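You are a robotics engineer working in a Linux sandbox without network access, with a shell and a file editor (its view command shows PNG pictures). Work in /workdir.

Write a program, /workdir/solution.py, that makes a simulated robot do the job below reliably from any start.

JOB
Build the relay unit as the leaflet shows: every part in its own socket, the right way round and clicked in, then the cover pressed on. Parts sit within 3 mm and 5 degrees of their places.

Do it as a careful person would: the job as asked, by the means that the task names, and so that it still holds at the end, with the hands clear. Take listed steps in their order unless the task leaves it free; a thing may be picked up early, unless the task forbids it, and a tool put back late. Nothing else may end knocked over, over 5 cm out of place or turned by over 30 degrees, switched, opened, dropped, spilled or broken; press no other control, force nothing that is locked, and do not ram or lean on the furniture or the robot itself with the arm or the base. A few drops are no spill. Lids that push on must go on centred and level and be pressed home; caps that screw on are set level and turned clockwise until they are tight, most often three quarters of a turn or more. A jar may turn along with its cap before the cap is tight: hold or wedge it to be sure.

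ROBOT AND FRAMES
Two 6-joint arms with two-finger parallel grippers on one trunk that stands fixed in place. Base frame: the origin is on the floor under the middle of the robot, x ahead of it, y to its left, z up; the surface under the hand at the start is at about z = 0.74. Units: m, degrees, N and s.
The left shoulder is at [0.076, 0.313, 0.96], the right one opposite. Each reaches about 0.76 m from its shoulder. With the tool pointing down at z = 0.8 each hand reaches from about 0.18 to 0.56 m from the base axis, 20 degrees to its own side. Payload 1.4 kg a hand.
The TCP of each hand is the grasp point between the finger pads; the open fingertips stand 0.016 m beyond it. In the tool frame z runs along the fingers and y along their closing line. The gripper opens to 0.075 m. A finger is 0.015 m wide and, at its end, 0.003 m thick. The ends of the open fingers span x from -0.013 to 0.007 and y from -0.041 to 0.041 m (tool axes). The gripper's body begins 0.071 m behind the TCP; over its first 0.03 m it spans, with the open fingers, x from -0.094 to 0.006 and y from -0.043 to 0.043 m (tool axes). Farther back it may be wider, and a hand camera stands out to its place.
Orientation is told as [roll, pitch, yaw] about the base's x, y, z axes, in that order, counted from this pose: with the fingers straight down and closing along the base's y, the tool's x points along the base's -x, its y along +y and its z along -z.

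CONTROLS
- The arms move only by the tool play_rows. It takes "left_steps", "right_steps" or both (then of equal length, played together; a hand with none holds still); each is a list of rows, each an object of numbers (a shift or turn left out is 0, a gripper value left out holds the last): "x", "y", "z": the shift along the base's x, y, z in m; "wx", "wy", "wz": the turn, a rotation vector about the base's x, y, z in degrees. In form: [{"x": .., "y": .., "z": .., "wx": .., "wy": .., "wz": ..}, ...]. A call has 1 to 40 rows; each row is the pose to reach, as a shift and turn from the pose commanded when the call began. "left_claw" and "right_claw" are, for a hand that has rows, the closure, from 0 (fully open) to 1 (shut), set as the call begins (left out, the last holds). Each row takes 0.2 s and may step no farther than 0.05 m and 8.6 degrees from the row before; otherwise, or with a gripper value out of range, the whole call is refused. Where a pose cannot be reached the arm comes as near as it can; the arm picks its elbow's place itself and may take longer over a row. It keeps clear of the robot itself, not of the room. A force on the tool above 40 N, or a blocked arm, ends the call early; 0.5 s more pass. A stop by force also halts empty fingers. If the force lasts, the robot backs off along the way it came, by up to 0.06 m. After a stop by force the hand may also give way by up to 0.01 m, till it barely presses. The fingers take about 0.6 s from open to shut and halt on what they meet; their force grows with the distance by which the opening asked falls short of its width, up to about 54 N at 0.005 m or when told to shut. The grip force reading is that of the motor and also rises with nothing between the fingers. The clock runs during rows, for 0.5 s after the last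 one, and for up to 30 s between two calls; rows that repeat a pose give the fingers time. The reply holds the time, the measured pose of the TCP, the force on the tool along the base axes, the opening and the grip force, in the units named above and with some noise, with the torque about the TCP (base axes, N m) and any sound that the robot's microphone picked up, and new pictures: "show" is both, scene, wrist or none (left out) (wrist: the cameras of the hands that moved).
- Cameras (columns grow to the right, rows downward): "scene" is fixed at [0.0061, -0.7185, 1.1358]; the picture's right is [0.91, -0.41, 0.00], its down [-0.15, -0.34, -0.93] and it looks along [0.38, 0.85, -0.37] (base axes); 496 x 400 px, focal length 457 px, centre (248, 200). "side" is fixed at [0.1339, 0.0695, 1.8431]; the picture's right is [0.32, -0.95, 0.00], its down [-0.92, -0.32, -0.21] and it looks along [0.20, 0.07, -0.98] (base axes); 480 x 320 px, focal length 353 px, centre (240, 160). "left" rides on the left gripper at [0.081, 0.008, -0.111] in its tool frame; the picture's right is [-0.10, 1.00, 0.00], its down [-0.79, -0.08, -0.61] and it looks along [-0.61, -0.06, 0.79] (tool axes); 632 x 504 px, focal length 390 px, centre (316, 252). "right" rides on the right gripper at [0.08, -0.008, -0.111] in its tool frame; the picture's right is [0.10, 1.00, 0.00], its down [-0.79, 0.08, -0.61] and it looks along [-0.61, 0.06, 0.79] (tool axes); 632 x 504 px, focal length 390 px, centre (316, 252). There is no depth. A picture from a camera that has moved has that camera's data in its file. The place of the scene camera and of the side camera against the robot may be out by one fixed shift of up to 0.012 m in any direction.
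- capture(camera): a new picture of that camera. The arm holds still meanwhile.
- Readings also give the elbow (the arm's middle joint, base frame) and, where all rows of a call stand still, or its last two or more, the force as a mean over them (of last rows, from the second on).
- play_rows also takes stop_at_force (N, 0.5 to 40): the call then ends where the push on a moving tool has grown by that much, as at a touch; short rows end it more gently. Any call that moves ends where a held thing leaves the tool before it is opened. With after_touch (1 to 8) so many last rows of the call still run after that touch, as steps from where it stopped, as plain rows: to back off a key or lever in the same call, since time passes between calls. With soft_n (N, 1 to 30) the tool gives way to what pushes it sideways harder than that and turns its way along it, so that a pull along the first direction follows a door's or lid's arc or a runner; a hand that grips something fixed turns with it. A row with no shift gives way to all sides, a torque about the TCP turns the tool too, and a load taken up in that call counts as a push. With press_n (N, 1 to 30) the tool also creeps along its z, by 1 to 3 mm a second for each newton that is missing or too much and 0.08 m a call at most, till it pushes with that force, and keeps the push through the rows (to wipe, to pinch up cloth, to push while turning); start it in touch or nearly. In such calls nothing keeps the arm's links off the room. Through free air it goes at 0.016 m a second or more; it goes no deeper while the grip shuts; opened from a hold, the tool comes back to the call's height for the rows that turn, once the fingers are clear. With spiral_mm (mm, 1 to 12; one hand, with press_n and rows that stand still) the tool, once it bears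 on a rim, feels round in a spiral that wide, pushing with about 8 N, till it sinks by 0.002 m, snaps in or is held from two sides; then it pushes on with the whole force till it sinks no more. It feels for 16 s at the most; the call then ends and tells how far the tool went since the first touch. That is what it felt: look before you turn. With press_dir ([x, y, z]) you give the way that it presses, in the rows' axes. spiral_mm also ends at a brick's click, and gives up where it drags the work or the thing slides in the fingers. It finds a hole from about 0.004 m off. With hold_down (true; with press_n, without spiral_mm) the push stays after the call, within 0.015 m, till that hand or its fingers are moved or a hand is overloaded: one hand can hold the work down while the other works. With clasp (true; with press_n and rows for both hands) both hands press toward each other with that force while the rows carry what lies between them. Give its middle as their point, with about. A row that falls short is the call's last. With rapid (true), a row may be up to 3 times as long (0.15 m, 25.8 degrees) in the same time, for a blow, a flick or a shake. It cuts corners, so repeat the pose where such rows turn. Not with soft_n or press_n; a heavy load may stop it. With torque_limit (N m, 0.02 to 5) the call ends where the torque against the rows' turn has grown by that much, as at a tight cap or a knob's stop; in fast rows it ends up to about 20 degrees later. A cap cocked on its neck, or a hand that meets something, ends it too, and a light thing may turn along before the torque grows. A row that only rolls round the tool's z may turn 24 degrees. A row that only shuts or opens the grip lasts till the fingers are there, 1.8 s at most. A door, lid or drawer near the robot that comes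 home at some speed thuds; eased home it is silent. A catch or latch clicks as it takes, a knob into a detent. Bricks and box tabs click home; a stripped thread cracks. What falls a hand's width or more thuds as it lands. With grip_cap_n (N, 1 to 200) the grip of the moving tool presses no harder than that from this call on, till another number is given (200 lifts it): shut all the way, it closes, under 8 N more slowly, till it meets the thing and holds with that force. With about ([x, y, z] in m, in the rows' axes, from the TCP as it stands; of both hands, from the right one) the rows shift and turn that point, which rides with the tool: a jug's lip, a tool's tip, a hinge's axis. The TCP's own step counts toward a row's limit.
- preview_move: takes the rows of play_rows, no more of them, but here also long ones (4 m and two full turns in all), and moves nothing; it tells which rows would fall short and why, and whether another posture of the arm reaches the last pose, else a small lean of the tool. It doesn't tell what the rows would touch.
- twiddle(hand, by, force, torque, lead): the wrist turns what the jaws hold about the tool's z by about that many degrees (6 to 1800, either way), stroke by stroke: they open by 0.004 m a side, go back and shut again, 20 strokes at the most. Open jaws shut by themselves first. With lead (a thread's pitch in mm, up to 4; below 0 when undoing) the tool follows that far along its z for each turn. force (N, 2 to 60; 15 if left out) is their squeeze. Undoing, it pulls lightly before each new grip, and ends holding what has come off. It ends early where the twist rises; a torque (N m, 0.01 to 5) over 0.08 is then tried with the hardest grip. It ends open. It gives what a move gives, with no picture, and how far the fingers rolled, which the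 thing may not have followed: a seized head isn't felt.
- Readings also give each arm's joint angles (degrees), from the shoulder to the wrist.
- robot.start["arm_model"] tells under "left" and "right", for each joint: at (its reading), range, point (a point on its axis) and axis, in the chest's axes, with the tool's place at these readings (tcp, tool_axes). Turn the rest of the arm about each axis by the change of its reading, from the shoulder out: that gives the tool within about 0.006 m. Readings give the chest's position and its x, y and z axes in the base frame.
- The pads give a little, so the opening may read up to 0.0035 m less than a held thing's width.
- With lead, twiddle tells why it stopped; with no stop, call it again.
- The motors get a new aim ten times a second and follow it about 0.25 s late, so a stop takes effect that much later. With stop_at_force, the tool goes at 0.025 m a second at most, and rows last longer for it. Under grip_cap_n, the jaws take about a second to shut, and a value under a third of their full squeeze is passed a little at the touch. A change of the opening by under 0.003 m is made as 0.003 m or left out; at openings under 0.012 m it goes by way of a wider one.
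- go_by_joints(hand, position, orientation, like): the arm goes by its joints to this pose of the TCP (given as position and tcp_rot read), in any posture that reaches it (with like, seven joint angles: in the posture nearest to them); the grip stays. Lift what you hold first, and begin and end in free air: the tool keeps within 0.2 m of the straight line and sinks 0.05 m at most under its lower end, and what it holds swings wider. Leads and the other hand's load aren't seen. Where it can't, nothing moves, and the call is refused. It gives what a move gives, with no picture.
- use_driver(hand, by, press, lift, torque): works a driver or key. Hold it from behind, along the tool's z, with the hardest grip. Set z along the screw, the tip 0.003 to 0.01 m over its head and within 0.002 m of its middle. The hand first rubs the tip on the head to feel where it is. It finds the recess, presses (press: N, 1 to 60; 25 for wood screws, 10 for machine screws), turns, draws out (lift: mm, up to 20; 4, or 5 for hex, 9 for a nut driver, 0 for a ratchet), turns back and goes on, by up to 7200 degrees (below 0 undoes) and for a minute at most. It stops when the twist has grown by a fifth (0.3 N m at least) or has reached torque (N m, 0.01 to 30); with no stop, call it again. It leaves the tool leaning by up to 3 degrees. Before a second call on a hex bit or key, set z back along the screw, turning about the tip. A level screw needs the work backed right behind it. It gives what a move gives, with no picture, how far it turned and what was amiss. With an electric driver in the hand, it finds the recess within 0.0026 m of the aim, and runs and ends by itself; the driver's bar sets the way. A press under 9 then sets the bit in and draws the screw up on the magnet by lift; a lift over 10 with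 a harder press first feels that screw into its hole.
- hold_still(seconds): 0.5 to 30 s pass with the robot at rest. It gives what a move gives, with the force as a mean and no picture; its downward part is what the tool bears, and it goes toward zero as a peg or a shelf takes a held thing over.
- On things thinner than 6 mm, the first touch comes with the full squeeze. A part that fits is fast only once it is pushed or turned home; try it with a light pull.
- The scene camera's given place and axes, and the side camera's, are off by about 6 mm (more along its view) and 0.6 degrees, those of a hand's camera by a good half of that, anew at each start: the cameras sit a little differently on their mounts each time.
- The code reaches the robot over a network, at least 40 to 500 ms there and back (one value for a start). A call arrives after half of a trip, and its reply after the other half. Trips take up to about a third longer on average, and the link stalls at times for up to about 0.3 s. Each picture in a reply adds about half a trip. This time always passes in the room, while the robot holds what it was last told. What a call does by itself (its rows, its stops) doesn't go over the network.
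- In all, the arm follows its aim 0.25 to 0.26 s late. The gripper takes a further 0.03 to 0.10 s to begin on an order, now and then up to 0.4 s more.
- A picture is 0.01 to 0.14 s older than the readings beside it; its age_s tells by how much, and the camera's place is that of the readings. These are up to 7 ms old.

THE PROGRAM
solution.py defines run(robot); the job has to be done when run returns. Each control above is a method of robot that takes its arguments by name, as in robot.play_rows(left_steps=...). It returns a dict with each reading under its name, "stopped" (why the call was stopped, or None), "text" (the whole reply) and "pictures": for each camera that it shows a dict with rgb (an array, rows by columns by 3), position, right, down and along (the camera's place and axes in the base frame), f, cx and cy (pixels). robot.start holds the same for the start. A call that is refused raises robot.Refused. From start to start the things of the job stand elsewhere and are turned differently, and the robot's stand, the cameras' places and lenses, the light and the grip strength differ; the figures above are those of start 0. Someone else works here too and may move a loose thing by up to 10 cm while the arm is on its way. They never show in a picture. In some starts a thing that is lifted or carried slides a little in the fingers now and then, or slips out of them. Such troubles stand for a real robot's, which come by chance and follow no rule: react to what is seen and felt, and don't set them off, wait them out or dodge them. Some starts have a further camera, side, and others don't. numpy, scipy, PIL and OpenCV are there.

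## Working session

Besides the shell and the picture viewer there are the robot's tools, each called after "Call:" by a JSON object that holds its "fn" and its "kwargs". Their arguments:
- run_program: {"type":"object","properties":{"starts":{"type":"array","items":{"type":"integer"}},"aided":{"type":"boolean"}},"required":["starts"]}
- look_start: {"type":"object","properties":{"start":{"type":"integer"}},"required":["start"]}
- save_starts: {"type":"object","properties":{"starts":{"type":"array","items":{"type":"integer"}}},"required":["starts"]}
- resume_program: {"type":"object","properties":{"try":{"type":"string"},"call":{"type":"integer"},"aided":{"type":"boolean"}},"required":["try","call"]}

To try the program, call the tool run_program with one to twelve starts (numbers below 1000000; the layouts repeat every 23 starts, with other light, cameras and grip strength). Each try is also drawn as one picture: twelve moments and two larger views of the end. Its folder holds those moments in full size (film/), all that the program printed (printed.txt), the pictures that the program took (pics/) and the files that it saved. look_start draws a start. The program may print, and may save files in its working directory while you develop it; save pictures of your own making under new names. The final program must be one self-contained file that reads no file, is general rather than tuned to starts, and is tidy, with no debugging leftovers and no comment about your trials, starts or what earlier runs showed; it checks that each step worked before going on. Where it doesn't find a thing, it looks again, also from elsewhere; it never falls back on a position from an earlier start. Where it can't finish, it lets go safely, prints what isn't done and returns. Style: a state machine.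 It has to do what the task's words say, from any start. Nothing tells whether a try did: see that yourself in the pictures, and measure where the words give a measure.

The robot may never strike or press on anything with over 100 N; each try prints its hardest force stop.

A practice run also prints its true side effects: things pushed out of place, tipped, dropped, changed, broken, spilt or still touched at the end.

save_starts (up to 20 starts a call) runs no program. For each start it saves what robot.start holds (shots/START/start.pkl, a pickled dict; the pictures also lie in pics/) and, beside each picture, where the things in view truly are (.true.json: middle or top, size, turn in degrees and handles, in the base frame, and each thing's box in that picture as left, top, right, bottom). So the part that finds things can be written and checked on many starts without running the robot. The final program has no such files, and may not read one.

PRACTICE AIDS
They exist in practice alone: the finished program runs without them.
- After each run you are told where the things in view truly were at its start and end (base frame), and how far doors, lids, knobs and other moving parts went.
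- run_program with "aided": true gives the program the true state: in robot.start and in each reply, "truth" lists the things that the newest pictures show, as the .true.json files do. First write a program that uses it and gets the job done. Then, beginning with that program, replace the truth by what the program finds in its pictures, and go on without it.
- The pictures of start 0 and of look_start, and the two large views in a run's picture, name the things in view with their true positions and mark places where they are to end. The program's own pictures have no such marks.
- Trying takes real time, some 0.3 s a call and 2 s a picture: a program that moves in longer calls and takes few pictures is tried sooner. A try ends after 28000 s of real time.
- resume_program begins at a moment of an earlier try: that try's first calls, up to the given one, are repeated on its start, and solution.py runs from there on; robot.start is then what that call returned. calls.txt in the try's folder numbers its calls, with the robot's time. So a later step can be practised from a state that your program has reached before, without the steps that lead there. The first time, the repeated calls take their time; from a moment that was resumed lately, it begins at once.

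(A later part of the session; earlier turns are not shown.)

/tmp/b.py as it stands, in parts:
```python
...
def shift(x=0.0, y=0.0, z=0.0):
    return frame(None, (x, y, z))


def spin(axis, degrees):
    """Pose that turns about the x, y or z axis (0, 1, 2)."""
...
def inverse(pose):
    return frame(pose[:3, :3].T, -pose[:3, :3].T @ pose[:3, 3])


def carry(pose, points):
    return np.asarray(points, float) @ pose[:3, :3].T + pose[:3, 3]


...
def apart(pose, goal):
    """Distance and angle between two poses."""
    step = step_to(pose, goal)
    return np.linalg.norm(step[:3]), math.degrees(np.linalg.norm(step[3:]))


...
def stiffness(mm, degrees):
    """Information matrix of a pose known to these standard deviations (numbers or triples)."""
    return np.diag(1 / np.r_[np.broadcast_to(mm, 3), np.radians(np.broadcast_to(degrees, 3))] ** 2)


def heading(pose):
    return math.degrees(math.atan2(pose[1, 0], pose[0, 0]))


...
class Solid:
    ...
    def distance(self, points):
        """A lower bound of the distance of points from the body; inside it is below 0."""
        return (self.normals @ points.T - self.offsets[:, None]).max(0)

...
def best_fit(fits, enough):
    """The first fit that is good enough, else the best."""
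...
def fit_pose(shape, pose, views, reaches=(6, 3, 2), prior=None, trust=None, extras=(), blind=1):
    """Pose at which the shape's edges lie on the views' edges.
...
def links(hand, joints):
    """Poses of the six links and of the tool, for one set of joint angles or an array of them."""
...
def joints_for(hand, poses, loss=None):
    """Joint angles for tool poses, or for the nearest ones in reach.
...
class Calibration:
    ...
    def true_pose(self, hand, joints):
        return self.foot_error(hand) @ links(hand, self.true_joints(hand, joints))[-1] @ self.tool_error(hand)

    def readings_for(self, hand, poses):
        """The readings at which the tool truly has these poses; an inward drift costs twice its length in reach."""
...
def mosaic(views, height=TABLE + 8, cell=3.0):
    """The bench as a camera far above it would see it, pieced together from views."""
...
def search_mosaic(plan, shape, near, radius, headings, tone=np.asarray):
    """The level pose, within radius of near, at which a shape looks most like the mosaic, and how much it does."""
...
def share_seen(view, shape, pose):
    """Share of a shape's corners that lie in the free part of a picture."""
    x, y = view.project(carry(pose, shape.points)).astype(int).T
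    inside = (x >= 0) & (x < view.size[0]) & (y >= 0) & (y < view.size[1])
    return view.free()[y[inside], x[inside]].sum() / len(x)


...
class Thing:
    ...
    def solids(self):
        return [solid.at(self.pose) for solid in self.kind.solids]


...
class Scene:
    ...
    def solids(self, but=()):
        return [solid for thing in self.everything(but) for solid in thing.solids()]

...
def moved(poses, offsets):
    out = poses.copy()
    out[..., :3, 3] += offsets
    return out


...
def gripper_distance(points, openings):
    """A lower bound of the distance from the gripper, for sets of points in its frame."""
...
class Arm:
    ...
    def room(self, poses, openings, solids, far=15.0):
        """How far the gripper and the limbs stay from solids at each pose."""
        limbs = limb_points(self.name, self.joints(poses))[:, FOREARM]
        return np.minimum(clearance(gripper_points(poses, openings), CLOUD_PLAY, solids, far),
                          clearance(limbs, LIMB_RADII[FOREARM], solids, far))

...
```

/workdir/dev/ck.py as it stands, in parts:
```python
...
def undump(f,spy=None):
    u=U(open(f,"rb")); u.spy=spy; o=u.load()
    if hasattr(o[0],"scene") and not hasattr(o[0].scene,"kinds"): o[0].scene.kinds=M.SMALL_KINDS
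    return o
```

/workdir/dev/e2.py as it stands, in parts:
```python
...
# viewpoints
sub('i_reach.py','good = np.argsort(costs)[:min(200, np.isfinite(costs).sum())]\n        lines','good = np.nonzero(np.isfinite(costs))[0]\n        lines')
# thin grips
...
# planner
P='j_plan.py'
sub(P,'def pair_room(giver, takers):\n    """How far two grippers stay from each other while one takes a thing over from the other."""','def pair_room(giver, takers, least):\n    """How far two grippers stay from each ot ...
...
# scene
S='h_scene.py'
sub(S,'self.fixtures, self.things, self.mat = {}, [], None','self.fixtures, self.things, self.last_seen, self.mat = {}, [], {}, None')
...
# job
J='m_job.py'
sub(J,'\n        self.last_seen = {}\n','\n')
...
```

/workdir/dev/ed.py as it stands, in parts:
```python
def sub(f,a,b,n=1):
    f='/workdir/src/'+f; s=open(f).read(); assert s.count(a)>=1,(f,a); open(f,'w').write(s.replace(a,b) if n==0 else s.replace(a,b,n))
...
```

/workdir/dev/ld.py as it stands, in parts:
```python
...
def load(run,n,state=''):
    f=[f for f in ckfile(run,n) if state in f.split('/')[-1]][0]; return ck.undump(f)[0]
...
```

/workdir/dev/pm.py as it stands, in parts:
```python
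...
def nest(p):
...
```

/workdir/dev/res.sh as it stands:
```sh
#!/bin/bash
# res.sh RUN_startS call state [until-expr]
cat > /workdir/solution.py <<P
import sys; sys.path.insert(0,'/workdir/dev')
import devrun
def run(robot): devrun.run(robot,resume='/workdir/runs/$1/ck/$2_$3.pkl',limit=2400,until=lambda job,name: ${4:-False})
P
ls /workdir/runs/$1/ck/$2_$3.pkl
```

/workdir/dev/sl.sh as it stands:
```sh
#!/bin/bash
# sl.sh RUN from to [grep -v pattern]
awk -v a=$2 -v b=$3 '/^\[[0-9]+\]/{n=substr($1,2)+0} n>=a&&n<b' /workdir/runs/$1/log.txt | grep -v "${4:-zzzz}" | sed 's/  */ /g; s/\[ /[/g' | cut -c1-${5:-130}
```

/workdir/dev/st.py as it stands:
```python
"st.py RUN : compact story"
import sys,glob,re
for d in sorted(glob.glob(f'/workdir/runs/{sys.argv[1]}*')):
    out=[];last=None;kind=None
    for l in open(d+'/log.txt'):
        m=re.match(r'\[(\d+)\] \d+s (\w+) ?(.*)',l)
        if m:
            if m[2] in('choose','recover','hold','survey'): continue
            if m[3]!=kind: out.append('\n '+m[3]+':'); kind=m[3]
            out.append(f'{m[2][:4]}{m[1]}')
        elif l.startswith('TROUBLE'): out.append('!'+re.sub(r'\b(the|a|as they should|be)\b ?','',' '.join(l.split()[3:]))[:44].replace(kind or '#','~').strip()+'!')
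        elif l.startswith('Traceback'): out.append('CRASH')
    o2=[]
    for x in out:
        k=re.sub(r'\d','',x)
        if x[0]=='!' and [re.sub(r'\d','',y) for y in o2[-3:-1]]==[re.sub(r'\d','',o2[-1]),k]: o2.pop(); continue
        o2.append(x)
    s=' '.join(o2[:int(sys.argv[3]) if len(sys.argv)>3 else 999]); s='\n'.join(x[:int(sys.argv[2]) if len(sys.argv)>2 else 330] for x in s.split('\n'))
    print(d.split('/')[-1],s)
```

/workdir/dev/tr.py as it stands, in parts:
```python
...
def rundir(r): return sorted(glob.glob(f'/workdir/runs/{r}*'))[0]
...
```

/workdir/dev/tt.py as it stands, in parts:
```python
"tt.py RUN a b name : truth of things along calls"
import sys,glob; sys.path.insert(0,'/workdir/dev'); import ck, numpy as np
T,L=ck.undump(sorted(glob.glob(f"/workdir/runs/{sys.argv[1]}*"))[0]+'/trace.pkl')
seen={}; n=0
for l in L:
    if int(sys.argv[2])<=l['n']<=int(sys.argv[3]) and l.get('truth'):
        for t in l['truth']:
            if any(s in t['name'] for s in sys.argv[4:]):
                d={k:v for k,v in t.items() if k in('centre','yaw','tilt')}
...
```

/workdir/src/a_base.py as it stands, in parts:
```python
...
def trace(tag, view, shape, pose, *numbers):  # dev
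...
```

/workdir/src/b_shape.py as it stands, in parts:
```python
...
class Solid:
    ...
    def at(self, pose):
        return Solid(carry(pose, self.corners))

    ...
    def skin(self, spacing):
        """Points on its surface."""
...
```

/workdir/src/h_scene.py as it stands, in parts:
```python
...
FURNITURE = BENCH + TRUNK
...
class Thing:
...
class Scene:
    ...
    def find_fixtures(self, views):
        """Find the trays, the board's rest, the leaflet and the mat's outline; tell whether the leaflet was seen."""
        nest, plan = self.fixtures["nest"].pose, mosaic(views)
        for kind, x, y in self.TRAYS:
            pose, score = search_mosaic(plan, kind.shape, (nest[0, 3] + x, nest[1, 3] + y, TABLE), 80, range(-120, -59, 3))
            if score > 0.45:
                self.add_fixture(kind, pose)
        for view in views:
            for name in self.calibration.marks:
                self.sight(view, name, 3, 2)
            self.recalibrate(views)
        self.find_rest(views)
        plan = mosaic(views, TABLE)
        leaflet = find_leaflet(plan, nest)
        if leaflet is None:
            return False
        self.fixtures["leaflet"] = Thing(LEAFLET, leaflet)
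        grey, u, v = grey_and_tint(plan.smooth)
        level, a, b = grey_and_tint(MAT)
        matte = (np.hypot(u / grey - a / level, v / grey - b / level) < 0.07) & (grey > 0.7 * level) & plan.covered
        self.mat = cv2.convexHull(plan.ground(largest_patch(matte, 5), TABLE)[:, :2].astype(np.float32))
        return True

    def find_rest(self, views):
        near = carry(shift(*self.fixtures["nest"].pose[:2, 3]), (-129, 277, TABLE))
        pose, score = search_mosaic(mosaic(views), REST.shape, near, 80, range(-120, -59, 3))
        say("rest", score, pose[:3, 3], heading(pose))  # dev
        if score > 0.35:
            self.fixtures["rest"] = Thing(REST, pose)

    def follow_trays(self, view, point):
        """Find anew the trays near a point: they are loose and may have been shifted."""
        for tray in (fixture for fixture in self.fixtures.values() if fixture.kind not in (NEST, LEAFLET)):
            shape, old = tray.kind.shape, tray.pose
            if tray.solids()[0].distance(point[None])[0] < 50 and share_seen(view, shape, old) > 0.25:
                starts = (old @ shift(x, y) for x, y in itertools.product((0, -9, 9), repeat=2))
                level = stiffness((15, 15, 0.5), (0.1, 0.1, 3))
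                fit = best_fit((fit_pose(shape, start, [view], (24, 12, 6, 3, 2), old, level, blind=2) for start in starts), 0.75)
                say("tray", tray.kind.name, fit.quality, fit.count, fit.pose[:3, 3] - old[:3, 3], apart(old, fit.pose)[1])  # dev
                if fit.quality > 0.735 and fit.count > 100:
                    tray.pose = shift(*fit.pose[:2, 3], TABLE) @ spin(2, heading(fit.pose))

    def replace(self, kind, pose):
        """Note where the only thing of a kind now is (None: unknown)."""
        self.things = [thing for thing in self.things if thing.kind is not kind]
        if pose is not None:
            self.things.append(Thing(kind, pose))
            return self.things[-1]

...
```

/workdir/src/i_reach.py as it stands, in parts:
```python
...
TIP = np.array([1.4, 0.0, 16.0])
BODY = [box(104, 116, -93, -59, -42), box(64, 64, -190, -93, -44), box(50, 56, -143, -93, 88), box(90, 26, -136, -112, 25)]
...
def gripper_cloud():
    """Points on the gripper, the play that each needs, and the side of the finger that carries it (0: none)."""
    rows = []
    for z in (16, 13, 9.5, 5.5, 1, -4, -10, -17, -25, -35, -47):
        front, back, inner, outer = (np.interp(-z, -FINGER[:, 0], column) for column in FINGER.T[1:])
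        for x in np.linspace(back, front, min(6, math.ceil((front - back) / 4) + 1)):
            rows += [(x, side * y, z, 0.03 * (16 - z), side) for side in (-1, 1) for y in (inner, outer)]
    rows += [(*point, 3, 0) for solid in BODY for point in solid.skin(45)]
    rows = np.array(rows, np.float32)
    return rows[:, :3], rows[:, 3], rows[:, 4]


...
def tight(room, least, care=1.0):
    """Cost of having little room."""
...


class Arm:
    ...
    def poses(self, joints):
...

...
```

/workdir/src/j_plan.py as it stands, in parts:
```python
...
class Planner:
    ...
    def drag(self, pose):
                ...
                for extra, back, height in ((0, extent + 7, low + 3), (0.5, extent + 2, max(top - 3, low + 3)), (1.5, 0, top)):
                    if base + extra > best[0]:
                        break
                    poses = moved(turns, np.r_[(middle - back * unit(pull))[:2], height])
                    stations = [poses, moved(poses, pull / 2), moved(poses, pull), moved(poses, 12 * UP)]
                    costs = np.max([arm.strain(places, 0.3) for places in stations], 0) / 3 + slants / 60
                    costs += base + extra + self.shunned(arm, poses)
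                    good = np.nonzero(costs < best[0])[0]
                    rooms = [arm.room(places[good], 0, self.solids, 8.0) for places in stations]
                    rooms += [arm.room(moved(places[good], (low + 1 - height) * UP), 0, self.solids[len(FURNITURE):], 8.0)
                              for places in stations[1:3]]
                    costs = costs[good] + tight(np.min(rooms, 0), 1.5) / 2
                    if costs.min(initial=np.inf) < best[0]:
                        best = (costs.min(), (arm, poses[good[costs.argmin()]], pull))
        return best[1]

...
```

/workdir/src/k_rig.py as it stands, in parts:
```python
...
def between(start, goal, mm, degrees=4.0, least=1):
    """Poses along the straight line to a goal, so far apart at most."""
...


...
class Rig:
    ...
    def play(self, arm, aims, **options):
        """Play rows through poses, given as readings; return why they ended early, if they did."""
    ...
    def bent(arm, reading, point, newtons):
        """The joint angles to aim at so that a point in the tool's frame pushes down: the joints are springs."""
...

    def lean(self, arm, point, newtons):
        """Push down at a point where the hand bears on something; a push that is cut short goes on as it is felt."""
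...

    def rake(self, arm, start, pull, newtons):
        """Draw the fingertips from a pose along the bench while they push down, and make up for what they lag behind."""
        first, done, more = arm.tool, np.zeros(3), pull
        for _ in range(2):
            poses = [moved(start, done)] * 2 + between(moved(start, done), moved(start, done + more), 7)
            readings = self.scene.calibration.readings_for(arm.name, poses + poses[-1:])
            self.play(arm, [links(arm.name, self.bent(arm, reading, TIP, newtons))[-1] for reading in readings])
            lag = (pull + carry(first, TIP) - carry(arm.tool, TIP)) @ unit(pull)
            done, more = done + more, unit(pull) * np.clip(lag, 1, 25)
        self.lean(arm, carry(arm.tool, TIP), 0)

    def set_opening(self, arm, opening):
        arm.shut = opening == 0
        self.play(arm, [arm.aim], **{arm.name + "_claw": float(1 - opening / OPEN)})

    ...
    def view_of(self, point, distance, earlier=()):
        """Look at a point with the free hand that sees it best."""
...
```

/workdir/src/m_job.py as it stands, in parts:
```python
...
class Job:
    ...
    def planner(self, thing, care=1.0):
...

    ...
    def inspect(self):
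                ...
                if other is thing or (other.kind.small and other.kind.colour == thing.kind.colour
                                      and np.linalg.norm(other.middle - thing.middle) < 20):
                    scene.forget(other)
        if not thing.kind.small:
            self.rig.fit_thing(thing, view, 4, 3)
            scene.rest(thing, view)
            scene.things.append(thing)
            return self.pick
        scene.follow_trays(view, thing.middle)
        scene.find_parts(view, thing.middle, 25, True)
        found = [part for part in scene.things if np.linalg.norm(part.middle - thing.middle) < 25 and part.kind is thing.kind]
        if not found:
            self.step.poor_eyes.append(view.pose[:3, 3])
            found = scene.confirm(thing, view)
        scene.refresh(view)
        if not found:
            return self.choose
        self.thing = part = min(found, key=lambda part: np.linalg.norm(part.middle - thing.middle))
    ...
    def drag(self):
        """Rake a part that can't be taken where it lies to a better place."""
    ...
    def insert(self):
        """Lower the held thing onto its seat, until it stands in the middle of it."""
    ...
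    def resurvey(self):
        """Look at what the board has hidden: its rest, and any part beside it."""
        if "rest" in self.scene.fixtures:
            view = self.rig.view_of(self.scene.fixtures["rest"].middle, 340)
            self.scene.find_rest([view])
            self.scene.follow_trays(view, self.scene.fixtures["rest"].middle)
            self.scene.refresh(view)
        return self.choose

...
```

View /workdir/view/a.png

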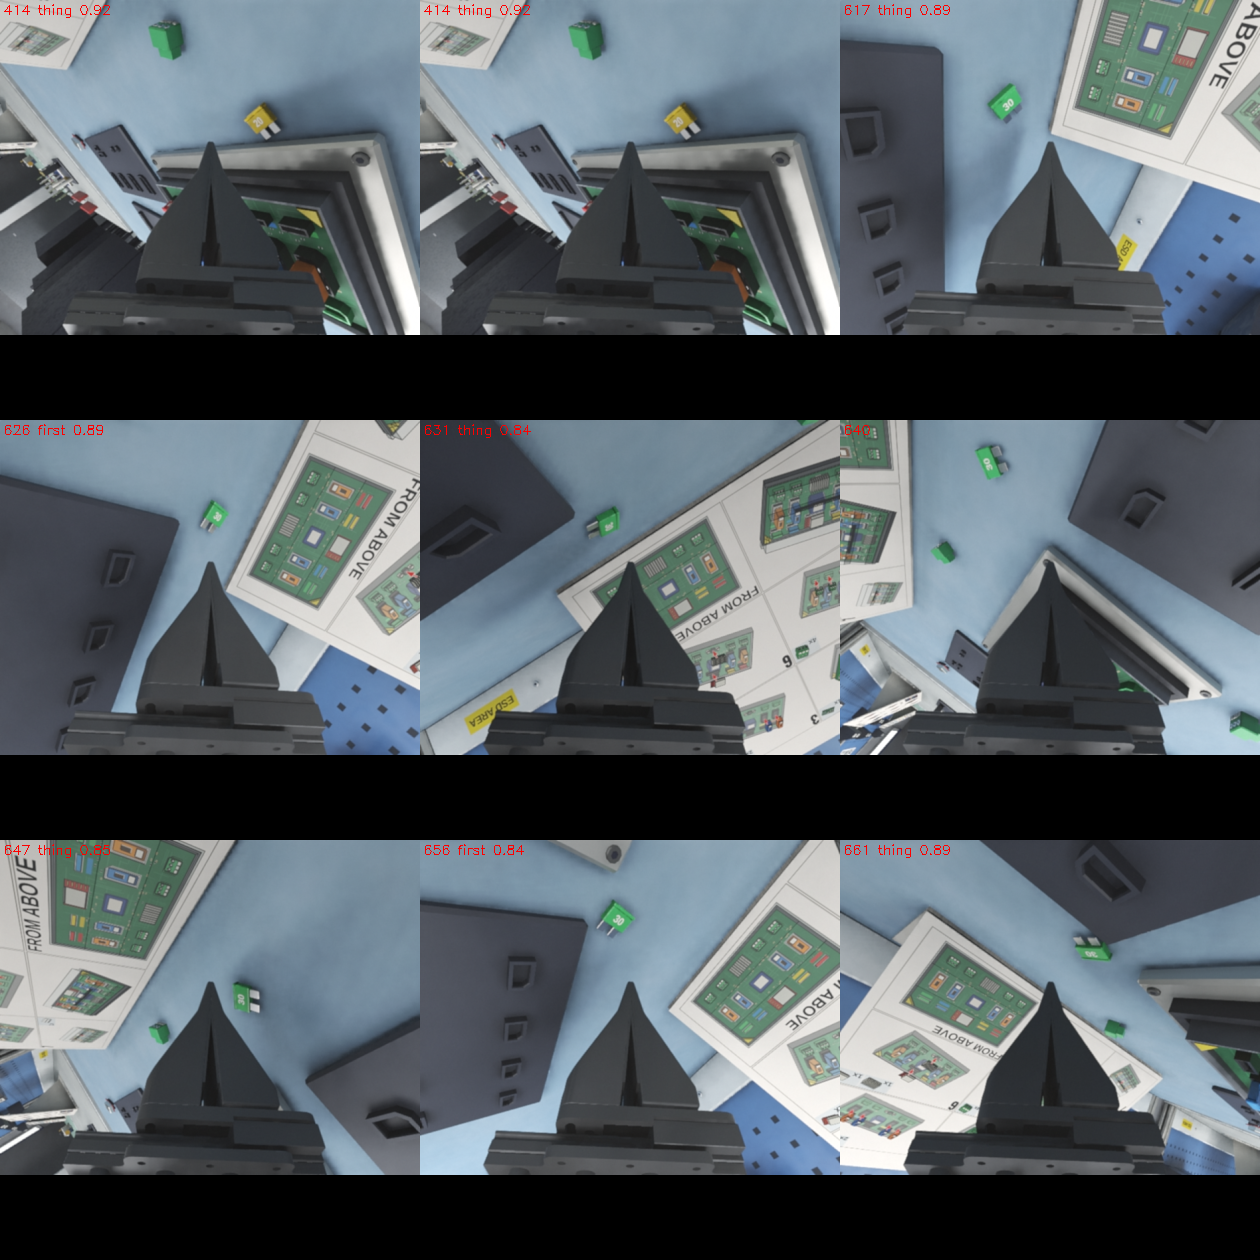

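```bash
cd /workdir; cat > /tmp/a.py <<'EOF'
import sys; sys.path.insert(0,'/workdir/dev')
from sv import *
run='052_start260'
job=load(run,410,'drag')
t=time.time(); arm,goal,pull=job.planner(job.thing).drag(job.thing.pose); print(time.time()-t,pull,len(CLOUD),(CLOUD_SIDE==0).sum())
unit_=job.base
parts=[s for s in unit_.solids()[-4:]]
pts=np.concatenate([s.at(unit_.pose).skin(3) if False else carry(unit_.pose,s.skin(3)) for s in unit_.kind.solids[-4:]])
for sh in np.linspace(0,1,11):
    p=moved(goal,sh*pull); loc=carry(inverse(p),pts); d=gripper_distance(loc[None],0)[0]
    print(round(sh,1),arm.room(p[None],0,job.scene.solids([job.thing]),20).round(1),d.min().round(1),loc[d.argmin()])
L=ck.undump(tr.rundir(run)+'/trace.pkl')[1]
for r in L:
    if 416<=r['n']<=420 and r['call']!='capture':
        roll,pitch,yaw=r['right_tcp_rot']; reading=shift(*1000*np.array(r['right_position']))@spin(2,yaw)@spin(1,pitch)@spin(0,roll)@spin(1,180)
        p=job.scene.calibration.true_pose('right',joints_for('right',reading)); loc=carry(inverse(p),pts); d=gripper_distance(loc[None],0)[0]
        print(r['n'],carry(p,TIP),d.min().round(1),loc[d.argmin()])
for s in BODY: print(s.low,s.high,len(s.skin(45)))
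EOF
python /tmp/a.py; grep -n "class Solid" -A62 src/b_shape.py | cut -d- -f2- | cut -c1-170
```

```text
1.2611188888549805 [ -0. -85.   0.] 356 104
0.0 [3] -7.0 [-74.3  51.  -66.1]
0.1 [1] -3.0 [-83.7  49.6 -62. ]
0.2 [1] 2.3 [-88.4  45.  -56.7]
0.3 [1] 4.1 [-69.6  24.  -44.9]
0.4 [4] 13.1 [-97.7  35.7 -45.9]
0.5 [4] 18.4 [-102.4   31.   -40.6]
0.6 [4] 23.8 [-107.1   26.4  -35.2]
0.7 [4] 29.2 [-111.7   21.8  -29.8]
0.8 [4] 34.5 [-116.4   17.1  -24.5]
0.9 [5] 39.9 [-121.1   12.5  -19.1]
1.0 [6] 45.3 [-125.8    7.8  -13.7]
416 [630.8  59.4 751.1] -2.7 [-74.3  55.3 -62.1]
417 [629.8  60.8 745.8] -6.8 [-70.9  51.2 -66.2]
418 [626.2 -13.1 743.8] 40.3 [-115.2    9.   -18.7]
419 [626.7 -23.4 744.4] 47.2 [-120.9    3.4  -11.8]
420 [626.9 -20.4 746.3] 46.4 [-119.     5.9  -12.6]
[-94. -58. -93.] [ 10.  58. -59.] 32
[ -76.  -32. -190.] [-12.  32. -93.] 34
[  63.  -28. -143.] [113.  28. -93.] 26
[ -20.  -13. -136.] [  70.   13. -112.] 12
95:class Solid:
    """A convex body for collision checks, given by the four corners of its foot and the four of its top."""

    SIDES = np.array([(0, 3, 2, 1), (4, 5, 6, 7), (0, 1, 5, 4), (1, 2, 6, 5), (2, 3, 7, 6), (3, 0, 4, 7)])

    def __init__(self, corners):
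        self.corners = corners
        sides = corners[self.SIDES]
        self.normals = unit(np.cross(sides[:, 2] - sides[:, 0], sides[:, 3] - sides[:, 1]))
        self.offsets = (sides * self.normals[:, None]).sum(2).max(1)
        self.low, self.high = corners.min(0), corners.max(0)

    def at(self, pose):
        return Solid(carry(pose, self.corners))

    def distance(self, points):
        """A lower bound of the distance of points from the body; inside it is below 0."""
        return (self.normals @ points.T - self.offsets[:, None]).max(0)

    def skin(self, spacing):
        """Points on its surface."""
        counts = [math.ceil(max(np.linalg.norm(self.corners[a] - self.corners[b]) for a, b in pairs) / spacing) + 1
                  for pairs in (((0, 1), (4, 5)), ((0, 3), (4, 7)), ((0, 4), (2, 6)))]
        grid = np.array(list(itertools.product(*(np.linspace(0, 1, count) for count in counts))))
        u, v, w = grid[((grid == 0) | (grid == 1)).any(1)].T
        ring = np.c_[(1 - u) * (1 - v), u * (1 - v), u * v, (1 - u) * v]
        return np.c_[ring * (1 - w)[:, None], ring * w[:, None]] @ self.corners


def taper(foot, low, top, high):
    return Solid(np.r_[np.c_[foot, np.full(4, low)], np.c_[top, np.full(4, high)]])


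def box(width, depth, low, high, x=0.0, y=0.0):
    return taper(rect(width, depth, x, y), low, rect(width, depth, x, y), high)


def fence(outer, inner, low, high):
    """Four walls between two rectangles, each given by its width and depth."""
    (a, b), (c, d) = outer, inner
    return ([box((a - c) / 2, b, low, high, side * (a + c) / 4) for side in (-1, 1)]
            + [box(a, (b - d) / 2, low, high, 0, side * (b + d) / 4) for side in (-1, 1)])


def clearance(points, slack, solids, far=15.0):
    """For each set of points: how far the nearest, less its slack, stays from the solids (far at the most)."""
    count, size = points.shape[:2]
    flat, slack = points.reshape(-1, 3), np.broadcast_to(slack, (count, size)).ravel()
    least = np.full(count, far)
    lows, highs = np.ascontiguousarray(flat.T - (slack + far)), np.ascontiguousarray(flat.T + (slack + far))
    low, high = lows.min(1, initial=1e9), highs.max(1, initial=-1e9)
    for solid in solids:
        if (solid.low < high).all() and (solid.high > low).all():
            near = np.nonzero((lows[0] < solid.high[0]) & (highs[0] > solid.low[0]) & (lows[2] < solid.high[2]))[0]
            near = near[(lows[1, near] < solid.high[1]) & (highs[1, near] > solid.low[1])]
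            np.minimum.at(least, near // size, solid.distance(flat[near]) - slack[near])
    return least
```

```bash
cd /workdir/dev; cat > /tmp/e.py <<'EOF'
from ed import *
sub('i_reach.py', '''    rows += [(*point, 3, 0) for solid in BODY for point in solid.skin(45)]
''', '''    rows += [(*point, 3, 0) for solid in BODY for point in solid.skin(45)]
    rows += [(*point, 3, 0) for solid in BODY[::2] for point in solid.skin(15) if point[2] > solid.high[2] - 1]
''')
sub('j_plan.py', '''                    rooms = [arm.room(places[good], 0, self.solids, 8.0) for places in stations]
                    rooms += [arm.room(moved(places[good], (low + 1 - height) * UP), 0, self.solids[len(FURNITURE):], 8.0)
                              for places in stations[1:3]]
                    costs = costs[good] + tight(np.min(rooms, 0), 1.5) / 2
                    if costs.min(initial=np.inf) < best[0]:
                        best = (costs.min(), (arm, poses[good[costs.argmin()]], pull))
''', '''                    costs[good] += tight(np.min([arm.room(places[good], 0, self.solids, 8.0) for places in stations], 0), 1.5) / 2
                    good, room = np.nonzero(costs < best[0])[0], 12.0
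                    for share in np.linspace(0, 1, math.ceil(np.linalg.norm(pull) / 12) + 1)[1:]:
                        places = moved(poses[good], share * pull + (low + 2 - height) * UP)
                        room = np.minimum(room, arm.room(places, 0, self.solids[len(FURNITURE):], 12.0))
                    costs = costs[good] + tight(room, 5, 0.3) / 2
                    if costs.min(initial=np.inf) < best[0]:
                        best = (costs.min(), (arm, poses[good[costs.argmin()]], pull))
''')
between('k_rig.py', '    def rake(', '    def set_opening(', '''    def rake(self, arm, start, pull, newtons):
        """Draw the fingertips from a pose along the bench while they push down; each stroke makes up for their lag."""
        lead = np.zeros(3)
        for share in [*np.linspace(0, 1, math.ceil(np.linalg.norm(pull) / 9) + 1), 1, 1]:
            reading = self.scene.calibration.readings_for(arm.name, [moved(start, share * pull + lead)])[0]
            stopped = self.play(arm, [links(arm.name, self.bent(arm, reading, TIP, newtons))[-1]] * 2)
            lag = (carry(start, TIP) + share * pull - carry(arm.tool, TIP)) * (1, 1, 0)
            lead += 0.8 * lag
            say("stroke", lag, lead, carry(arm.tool, TIP)[2], arm.force)  # dev
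            if stopped or np.linalg.norm(lead) > 45 or (share == 1 and np.linalg.norm(lag) < 3):
                break
        self.lean(arm, carry(arm.tool, TIP), 0)

''')
between('h_scene.py', '    def follow_trays(', '    def replace(', '''    def trays_near(self, point):
        return [tray for tray in self.fixtures.values()
                if tray.kind not in (NEST, LEAFLET) and tray.solids()[0].distance(point[None])[0] < 50]

    @staticmethod
    def follow_tray(tray, view):
        """Find a tray anew, since it is loose and may have been shifted; tell whether the view leaves no doubt."""
        shape, old, level = tray.kind.shape, tray.pose, stiffness((15, 15, 0.5), (0.1, 0.1, 3))
        if share_seen(view, shape, old) < 0.2:
            return True
        starts = (old @ shift(x, y) for x, y in itertools.product((0, -9, 9), repeat=2))
        fit = best_fit((fit_pose(shape, start, [view], (24, 12, 6, 3, 2), old, level, blind=2) for start in starts), 0.75)
        say("tray", tray.kind.name, fit.quality, fit.count, fit.pose[:3, 3] - old[:3, 3], apart(old, fit.pose)[1])  # dev
        found = fit.count > 100 and fit.quality > (0.62 if apart(old, fit.pose)[0] < 6 else 0.735)
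        if found:
            tray.pose = shift(*fit.pose[:2, 3], TABLE) @ spin(2, heading(fit.pose))
        return found

    def find_tray(self, tray, view):
        """Search a view from far off for a tray that is not where it was taken to be."""
        headings = heading(tray.pose) + np.arange(-30, 31, 3)
        pose, score = search_mosaic(mosaic([view]), tray.kind.shape, tray.pose[:3, 3], 70, headings)
        say("tray search", score, pose[:3, 3] - tray.pose[:3, 3], heading(pose))  # dev
        if score > 0.6:
            tray.pose = pose
            self.follow_tray(tray, view)

''')
sub('m_job.py', '''        scene.follow_trays(view, thing.middle)
''', '''        for tray in scene.trays_near(thing.middle):
            if not scene.follow_tray(tray, view):
                scene.find_tray(tray, self.rig.view_of(tray.middle, 340))
''')
sub('m_job.py', '''            self.scene.find_rest([view])
            self.scene.follow_trays(view, self.scene.fixtures["rest"].middle)
''', '''            self.scene.find_tray(self.scene.fixtures["rest"], view)
''')
between('h_scene.py', '    def find_rest(', '    def trays_near(', '')
sub('h_scene.py', '''        self.find_rest(views)
        plan = mosaic(views, TABLE)
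''', '''        pose, score = search_mosaic(mosaic(views), REST.shape, (nest[0, 3] - 129, nest[1, 3] + 277, TABLE), 80, range(-120, -59, 3))
        if score > 0.35:
            self.fixtures["rest"] = Thing(REST, pose)
        plan = mosaic(views, TABLE)
''')
EOF
PYTHONPATH=. python /tmp/e.py; cd ..; cat dev/ed.py; sed -n '/def find_fixtures/,/def replace/p' src/h_scene.py | head -32; python /tmp/a.py | head -12
```

```text
def sub(f,a,b,n=1):
    f='/workdir/src/'+f; s=open(f).read(); assert s.count(a)>=1,(f,a); open(f,'w').write(s.replace(a,b) if n==0 else s.replace(a,b,n))
def between(f,a,b,new):
    f='/workdir/src/'+f; s=open(f).read(); i=s.index(a); j=s.index(b,i) if b else len(s); open(f,'w').write(s[:i]+new+s[j:])
    def find_fixtures(self, views):
        """Find the trays, the board's rest, the leaflet and the mat's outline; tell whether the leaflet was seen."""
        nest, plan = self.fixtures["nest"].pose, mosaic(views)
        for kind, x, y in self.TRAYS:
            pose, score = search_mosaic(plan, kind.shape, (nest[0, 3] + x, nest[1, 3] + y, TABLE), 80, range(-120, -59, 3))
            if score > 0.45:
                self.add_fixture(kind, pose)
        for view in views:
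            for name in self.calibration.marks:
                self.sight(view, name, 3, 2)
            self.recalibrate(views)
        pose, score = search_mosaic(mosaic(views), REST.shape, (nest[0, 3] - 129, nest[1, 3] + 277, TABLE), 80, range(-120, -59, 3))
        if score > 0.35:
            self.fixtures["rest"] = Thing(REST, pose)
        plan = mosaic(views, TABLE)
        leaflet = find_leaflet(plan, nest)
        if leaflet is None:
            return False
        self.fixtures["leaflet"] = Thing(LEAFLET, leaflet)
        grey, u, v = grey_and_tint(plan.smooth)
        level, a, b = grey_and_tint(MAT)
        matte = (np.hypot(u / grey - a / level, v / grey - b / level) < 0.07) & (grey > 0.7 * level) & plan.covered
        self.mat = cv2.convexHull(plan.ground(largest_patch(matte, 5), TABLE)[:, :2].astype(np.float32))
        return True

    def trays_near(self, point):
        return [tray for tray in self.fixtures.values()
                if tray.kind not in (NEST, LEAFLET) and tray.solids()[0].distance(point[None])[0] < 50]

    @staticmethod
    def follow_tray(tray, view):
        """Find a tray anew, since it is loose and may have been shifted; tell whether the view leaves no doubt."""
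4.002275705337524 [ 15.5 -58.    0. ] 453 201
0.0 [4] 7.7 [-64.3  65.  -51.3]
0.1 [6] 10.4 [-70.9  66.8 -48.6]
0.2 [8] 12.9 [-79.1  70.9 -46.4]
0.3 [9] 16.0 [-84.   70.3 -43. ]
0.4 [10] 19.5 [-88.8  69.8 -39.5]
0.5 [10] 22.9 [-93.7  69.2 -36.1]
0.6 [10] 26.3 [-98.6  68.6 -32.7]
0.7 [10] 29.8 [-103.5   68.1  -29.2]
0.8 [10] 33.2 [-108.4   67.5  -25.8]
0.9 [10] 36.7 [-113.2   67.   -22.3]
1.0 [10] 40.1 [-118.1   66.4  -18.9]
```

```bash
cd /workdir; sed -i 's/if stopped or np.linalg.norm(lead) > 45 or (share == 1 and np.linalg.norm(lag) < 3):/if stopped or np.linalg.norm(lag) > 24 or (share == 1 and np.linalg.norm(lag) < 3):/' src/k_rig.py; dev/res.sh 052_start260 406 choose "job.step.kind is devrun.BLOCK"
```

```text
/workdir/runs/052_start260/ck/406_choose.pkl
```

Call:
{"fn": "resume_program", "kwargs": {"try": "052_start260", "call": 406, "aided": true}}

```text
start 260: the program ran to its end; ended at 1948 s after 546 calls; force stops 0; side effects: none; picture: runs/053_start260/film.png
truly, at the start (base frame, m): relay board middle [0.418, 0.469, 0.766], turned -81.0 degrees; orange relay middle [0.637, 0.463, 0.754], turned 126.0 degrees; red fuse middle [0.429, 0.104, 0.742], turned -70.0 degrees; terminal block middle [0.394, -0.061, 0.747], turned -88.0 degrees; blue relay middle [0.57, 0.341, 0.763], turned -90.0 degrees; yellow fuse middle [0.632, 0.041, 0.742], turned 111.0 degrees; terminal block middle [0.342, -0.081, 0.747], turned 46.0 degrees; blue relay middle [0.559, 0.256, 0.754], turned -90.0 degrees; blue fuse middle [0.795, -0.233, 0.742], turned -108.0 degrees; terminal block middle [0.408, -0.008, 0.747], turned 115.0 degrees; orange relay middle [0.753, 0.395, 0.746], turned 65.0 degrees; green fuse middle [0.704, -0.09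, 0.742], turned -140.0 degrees; terminal block middle [0.701, 0.083, 0.747], turned 60.0 degrees; radio module middle [0.662, 0.527, 0.748], turned 53.0 degrees; heat sink middle [0.347, 0.139, 0.75], turned -84.0 degrees; clear cover middle [0.414, -0.262, 0.763], turned 81.0 degrees
truly, at the end (base frame, m): relay board middle [0.534, 0.1, 0.775], turned -90.0 degrees; orange relay middle [0.533, 0.172, 0.78], turned -90.0 degrees; red fuse middle [0.572, 0.172, 0.775], turned -90.0 degrees; terminal block middle [0.394, -0.061, 0.747], turned -88.0 degrees; blue relay middle [0.533, 0.141, 0.78], turned -90.0 degrees; yellow fuse middle [0.403, -0.12, 0.742], turned 118.0 degrees; terminal block middle [0.342, -0.081, 0.747], turned 46.0 degrees; blue relay middle [0.534, 0.059, 0.78], turned -90.0 degrees; blue fuse middle [0.795, -0.233, 0.742], turned -108.0 degrees; terminal block middle [0.408, -0.008, 0.747], turned 115.0 degrees; orange relay middle [0.534, 0.028, 0.78], turned -90.0 degrees; green fuse middle [0.704, -0.09, 0.742], turned -140.0 degrees; terminal block middle [0.701, 0.083, 0.747], turned 60.0 degrees; radio module middle [0.662, 0.527, 0.748], turned 53.0 degrees; heat sink middle [0.337, 0.139, 0.75], turned -84.0 degrees; clear cover middle [0.414, -0.262, 0.763], turned 81.0 degrees
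calls 952 troubles 0 left 10 624s
```

```bash
cd /workdir; python dev/st.py 053_start260 1200; dev/sl.sh 053_start260 406 445 'thing |lifted|first|review|choose|inspect|pick' 130 | head -50;  python dev/tt.py 053_start260 400 960 'yellow fuse' | cut -c1-100 | head -50
```

```text
053_start260 
 yellow fuse: insp406 pick410 drag410 insp428 sear430 insp432 pick438 drag438 insp456 pick458 drag458 insp470 pick476 drag476 insp495 insp497 pick505 drag505 insp520 pick526 drag526 insp548 pick554 put_563 sear567 insp569 pick574 put_586 sear590 insp592 pick596 put_609 sear613 insp615 pick620 put_632 sear636 insp638 pick643 put_655 sear659 insp661 pick666 put_678 sear682 insp684 pick689 put_701 sear705 insp707 pick711 put_722 sear726 insp728 pick732 put_745 sear749 insp751 pick755 put_766 sear770 insp772 pick777 put_787 sear791 insp793 pick798 put_810 sear814 insp816 pick821 put_833 sear837 insp839 pick844 put_856 sear860 insp862 pick867 put_877 sear881 insp883 pick888 put_898 sear902 insp904 pick909 put_923 sear927 insp929 pick934 put_946 fini950
[406] 0s choose yellow fuse
[406] 0s inspect yellow fuse
 first 44.03 0.87 [-0. 1. 0.] [633.5 39.1 742.3]
 review 407.79 0.93 [-0. 1. -0.]
[410] 7s pick yellow fuse
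[410] 8s drag yellow fuse
 drag right tilt 44.00 [15.5 -58. 0. ] [0. 0. 5.7] [26.3 75.4 41.5 25.3 30.3 -83.4]
 thing yellow fuse 0.92 [2.8 -0.8 -2.3 1.1 -0.2 -0.3]
 stroke [1. 1. 0.] [0.8 0.8 0. ] 744.97 [-0.6 -0.3 3.8]
 stroke [1.6 -4.7 0. ] [2.1 -3. 0. ] 745.43 [8.1 4.6 1.2]
 stroke [3.6 -2.3 0. ] [5. -4.9 0. ] 740.67 [1.9 2.3 3.5]
 stroke [5.7 -7.9 0. ] [9.5 -11.2 0. ] 740.39 [-4.3 1.2 3.7]
 stroke [6.2 -8.3 0. ] [14.5 -17.8 0. ] 740.86 [0.1 4.3 2.5]
 stroke [5.2 -4.9 0. ] [18.7 -21.7 0. ] 740.45 [-4.8 2.7 3.7]
 stroke [3.4 -3. 0. ] [21.4 -24.1 0. ] 740.55 [-4.2 2.7 3.8]
 stroke [2.2 -2.2 0. ] [23.2 -25.9 0. ] 740.61 [-5.4 2.7 4. ]
 stroke [1. -0.2 0. ] [24. -26.1 0. ] 740.31 [-4.9 1.6 4.7]
 dragged [-4.9 -1. 0.4] [13.2 -53.8 -5.4]
 lifted [-2.8 0.6 -8.4]
[428] 28s choose yellow fuse
[428] 28s inspect yellow fuse
[430] 32s choose yellow fuse
[430] 32s search yellow fuse
[432] 39s choose yellow fuse
[432] 39s inspect yellow fuse
 first 147.79 0.93 [0. 1. 0.] [632.5 38.4 742.4]
 review 420.27 0.83 [0. 1. -0.]
[438] 49s pick yellow fuse
[438] 49s drag yellow fuse
 drag right tilt 32.00 [15.5 -58. 0. ] [0. -0. 3.9] [26.1 76.2 39.8 29. 3.8 97.6]
 thing yellow fuse 0.87 [2. -1.4 0.9 1. -0.4 -0.2]
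 stroke [0.8 1.6 0. ] [0.6 1.3 0. ] 742.97 [-3. -2. 4.]
 stroke [1.6 -4. 0. ] [1.9 -1.9 0. ] 743.12 [2.6 2. 4.4]
 stroke [3.2 -7.4 0. ] [4.4 -7.8 0. ] 743.05 [3.5 2.3 3.4]
 stroke [1.9 -3.1 0. ] [6. -10.3 0. ] 742.78 [-0.4 1.4 3.3]
 stroke [0.4 -1.2 0. ] [6.3 -11.2 0. ] 743.35 [8.1 5.8 1.2]
 stroke [0.2 -1.2 0. ] [6.4 -12.1 0. ] 743.39 [1.9 2.9 3.3]
 stroke [2.4 -5.2 0. ] [8.4 -16.3 0. ] 743.29 [2.5 2.5 2.7]
 stroke [-0.6 3.6 0. ] [7.9 -13.5 0. ] 742.45 [1.8 1.9 2.9]
 stroke [-0.4 3.5 0. ] [7.5 -10.7 0. ] 742.33 [-2.9 -0.9 4.3]
 stroke [-0.7 3.3 0. ] [7. -8. 0.] 742.52 [4.7 2.8 3.6]
 dragged [-2. 0. 0.7] [16.4 -58.6 -1.6]
 lifted [-2.3 0. -7.7]
407 inspect yellow fuse [0.632, 0.041, 0.742] 111.0 90
420 drag yellow fuse [0.633, 0.04, 0.742] 109.0 90
447 drag yellow fuse [0.633, 0.035, 0.742] 110.0 90
448 drag yellow fuse [0.636, 0.023, 0.742] 111.0 90
449 drag yellow fuse [0.639, 0.013, 0.742] 111.0 90
450 drag yellow fuse [0.64, 0.005, 0.743] 112.0 90
451 drag yellow fuse [0.639, 0.001, 0.743] 114.0 90
452 drag yellow fuse [0.639, -0.01, 0.744] 121.0 90
455 drag yellow fuse [0.64, -0.01, 0.742] 121.0 90
468 drag yellow fuse [0.644, -0.024, 0.742] 119.0 90
483 drag yellow fuse [0.646, -0.023, 0.746] 119.0 115
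484 drag yellow fuse [0.634, -0.022, 0.742] 101.0 90
485 drag yellow fuse [0.631, -0.023, 0.743] 101.0 90
486 drag yellow fuse [0.628, -0.019, 0.743] 77.0 90
487 drag yellow fuse [0.628, -0.02, 0.742] 72.0 90
512 drag yellow fuse [0.628, -0.02, 0.743] 72.0 81
513 drag yellow fuse [0.629, -0.02, 0.742] 72.0 90
514 drag yellow fuse [0.639, -0.022, 0.742] 71.0 90
515 drag yellow fuse [0.647, -0.026, 0.742] 70.0 90
516 drag yellow fuse [0.653, -0.031, 0.742] 69.0 90
517 drag yellow fuse [0.662, -0.037, 0.742] 71.0 90
533 drag yellow fuse [0.662, -0.038, 0.746] 70.0 110
534 drag yellow fuse [0.66, -0.038, 0.747] 70.0 120
535 drag yellow fuse [0.648, -0.038, 0.742] 68.0 90
536 drag yellow fuse [0.639, -0.037, 0.742] 66.0 90
537 drag yellow fuse [0.633, -0.035, 0.742] 62.0 90
538 drag yellow fuse [0.624, -0.034, 0.742] 62.0 90
539 drag yellow fuse [0.615, -0.033, 0.742] 62.0 90
540 drag yellow fuse [0.607, -0.032, 0.742] 65.0 90
541 drag yellow fuse [0.599, -0.032, 0.742] 69.0 90
542 drag yellow fuse [0.59, -0.033, 0.742] 77.0 90
543 drag yellow fuse [0.578, -0.034, 0.742] 86.0 90
544 drag yellow fuse [0.57, -0.034, 0.742] 90.0 90
545 drag yellow fuse [0.564, -0.035, 0.742] 92.0 90
546 drag yellow fuse [0.554, -0.037, 0.742] 96.0 90
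561 pick yellow fuse [0.556, -0.037, 0.743] 96.0 89
562 pick yellow fuse [0.549, -0.039, 0.765] 96.0 90
564 put_aside yellow fuse [0.395, -0.121, 0.8] 118.0 120
565 put_aside yellow fuse [0.397, -0.121, 0.747] 118.0 120
566 put_aside yellow fuse [0.396, -0.122, 0.742] 118.0 90
584 pick yellow fuse [0.397, -0.123, 0.743] 120.0 90
585 pick yellow fuse [0.394, -0.125, 0.766] 120.0 91
587 put_aside yellow fuse [0.4, -0.121, 0.8] 120.0 91
588 put_aside yellow fuse [0.402, -0.119, 0.746] 119.0 90
589 put_aside yellow fuse [0.401, -0.12, 0.742] 119.0 90
608 pick yellow fuse [0.4, -0.123, 0.766] 119.0 91
610 put_aside yellow fuse [0.4, -0.122, 0.801] 118.0 90
611 put_aside yellow fuse [0.401, -0.12, 0.746] 118.0 90
612 put_aside yellow fuse [0.401, -0.12, 0.742] 117.0 90
631 pick yellow fuse [0.399, -0.122, 0.766] 117.0 91
```

```bash
cd /workdir; ls runs | tail -15; dev/sl.sh 053_start260 554 615 'held|thing|close in|meet|stroke' 220
```

```text
050_start249
051_start238
052_start231
052_start233
052_start235
052_start239
052_start242
052_start244
052_start246
052_start248
052_start250
052_start251
052_start252
052_start260
053_start260
[554] 150s pick yellow fuse
 plan right move 15.93 tilt 30.00 grasp 1.78 18.80 0.00
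 thing yellow fuse 0.86 [3.3 -1.1 -0.5 -1. -0.2 0.3]
 thing yellow fuse 0.87 [-0.5 -1. 1.3 -0.8 0.7 0.7]
 close in 14 [0.7 0.2 -0.3] 0.60 0.65
 down [-0.8 -1.7 2.9] 2.50
 gripped 17.00 of 18.80 off [-0.6 -1.5 -3. 0.5 0. 0.2]
 lifted [0.3 -0.7 -5.4]
[562] 156s hold yellow fuse
 held 0.77 [0.8 -0. -1.4 0. -1. -0.3]
 plan right hand over 27.27 3.27
[563] 158s put_aside yellow fuse
 lifted [-2.2 -1.2 -3.5]
[567] 160s choose yellow fuse
[567] 160s search yellow fuse
[569] 163s choose yellow fuse
[569] 163s inspect yellow fuse
 first 69.02 0.82 [-0. 1. 0.] [393.7 -122.8 742.2]
 review 326.37 0.87 [-0. 1. 0.]
[574] 169s pick yellow fuse
 plan right move 19.70 tilt 0.00 grasp 0.81 18.80 0.00
 thing yellow fuse 0.79 [1.2 -0.3 -0.6 -1.6 -0.5 -0.3]
 thing yellow fuse 0.70 [1. -0.4 -0.2 -2. 0.8 0.1]
 close in 14 [-1.8 0.9 -0.9] 2.03 0.87
 thing yellow fuse 0.71 [-0.2 -0.4 -0.1 -1.9 0.7 0.8]
 close in 14 [0.3 0.1 0.3] 0.29 0.95
 down [0. 0.3 -1. ] 2.50
 gripped 17.40 of 18.80 off [-0.2 0.3 1. 0.1 -0. 0.6]
 lifted [-2.8 -1.6 -5.8]
[585] 181s hold yellow fuse
 held 0.73 [3.9 -0.1 -4. -0.1 -0.2 0.2]
 plan right set down 18.81 3.27
[586] 184s put_aside yellow fuse
 lifted [-1.3 -0. -0.3]
[590] 187s choose yellow fuse
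[590] 187s search yellow fuse
[592] 190s choose yellow fuse
[592] 190s inspect yellow fuse
 first 127.00 0.89 [-0. 1. 0.] [399.1 -120.2 742.2]
 review 513.42 0.92 [-0. 1. 0.]
[596] 195s pick yellow fuse
 plan right move 25.80 tilt 0.00 grasp 0.81 18.80 0.00
 thing yellow fuse 0.80 [-1.6 0. -0.5 -1.8 -0.5 0.1]
 thing yellow fuse 0.74 [-0.3 -0.8 0.2 -1.9 -0. -0.5]
 close in 14 [-0.5 -1.6 -2.8] 1.68 0.54
 thing yellow fuse 0.73 [0.4 -0.7 -0.1 -2.2 0.4 -0.1]
 close in 14 [-1.4 -0.1 -1.6] 1.41 0.57
 thing yellow fuse 0.71 [0.2 -0.8 0.2 -2.5 -0.1 -0.3]
 close in 14 [0.5 0.8 0.6] 0.91 0.35
 down [-0.2 0.5 -1.3] 2.50
 gripped 17.40 of 18.80 off [-0. 0.6 1.3 0.1 -0.1 -0.1]
 lifted [-2. -2. -6.4]
[608] 206s hold yellow fuse
 held 0.73 [3. -0.2 -3.9 0. -0.2 -0.2]
 plan right set down 24.78 3.27
[609] 208s put_aside yellow fuse
 lifted [-1. -0.7 -0.9]
[613] 211s choose yellow fuse
[613] 211s search yellow fuse
```

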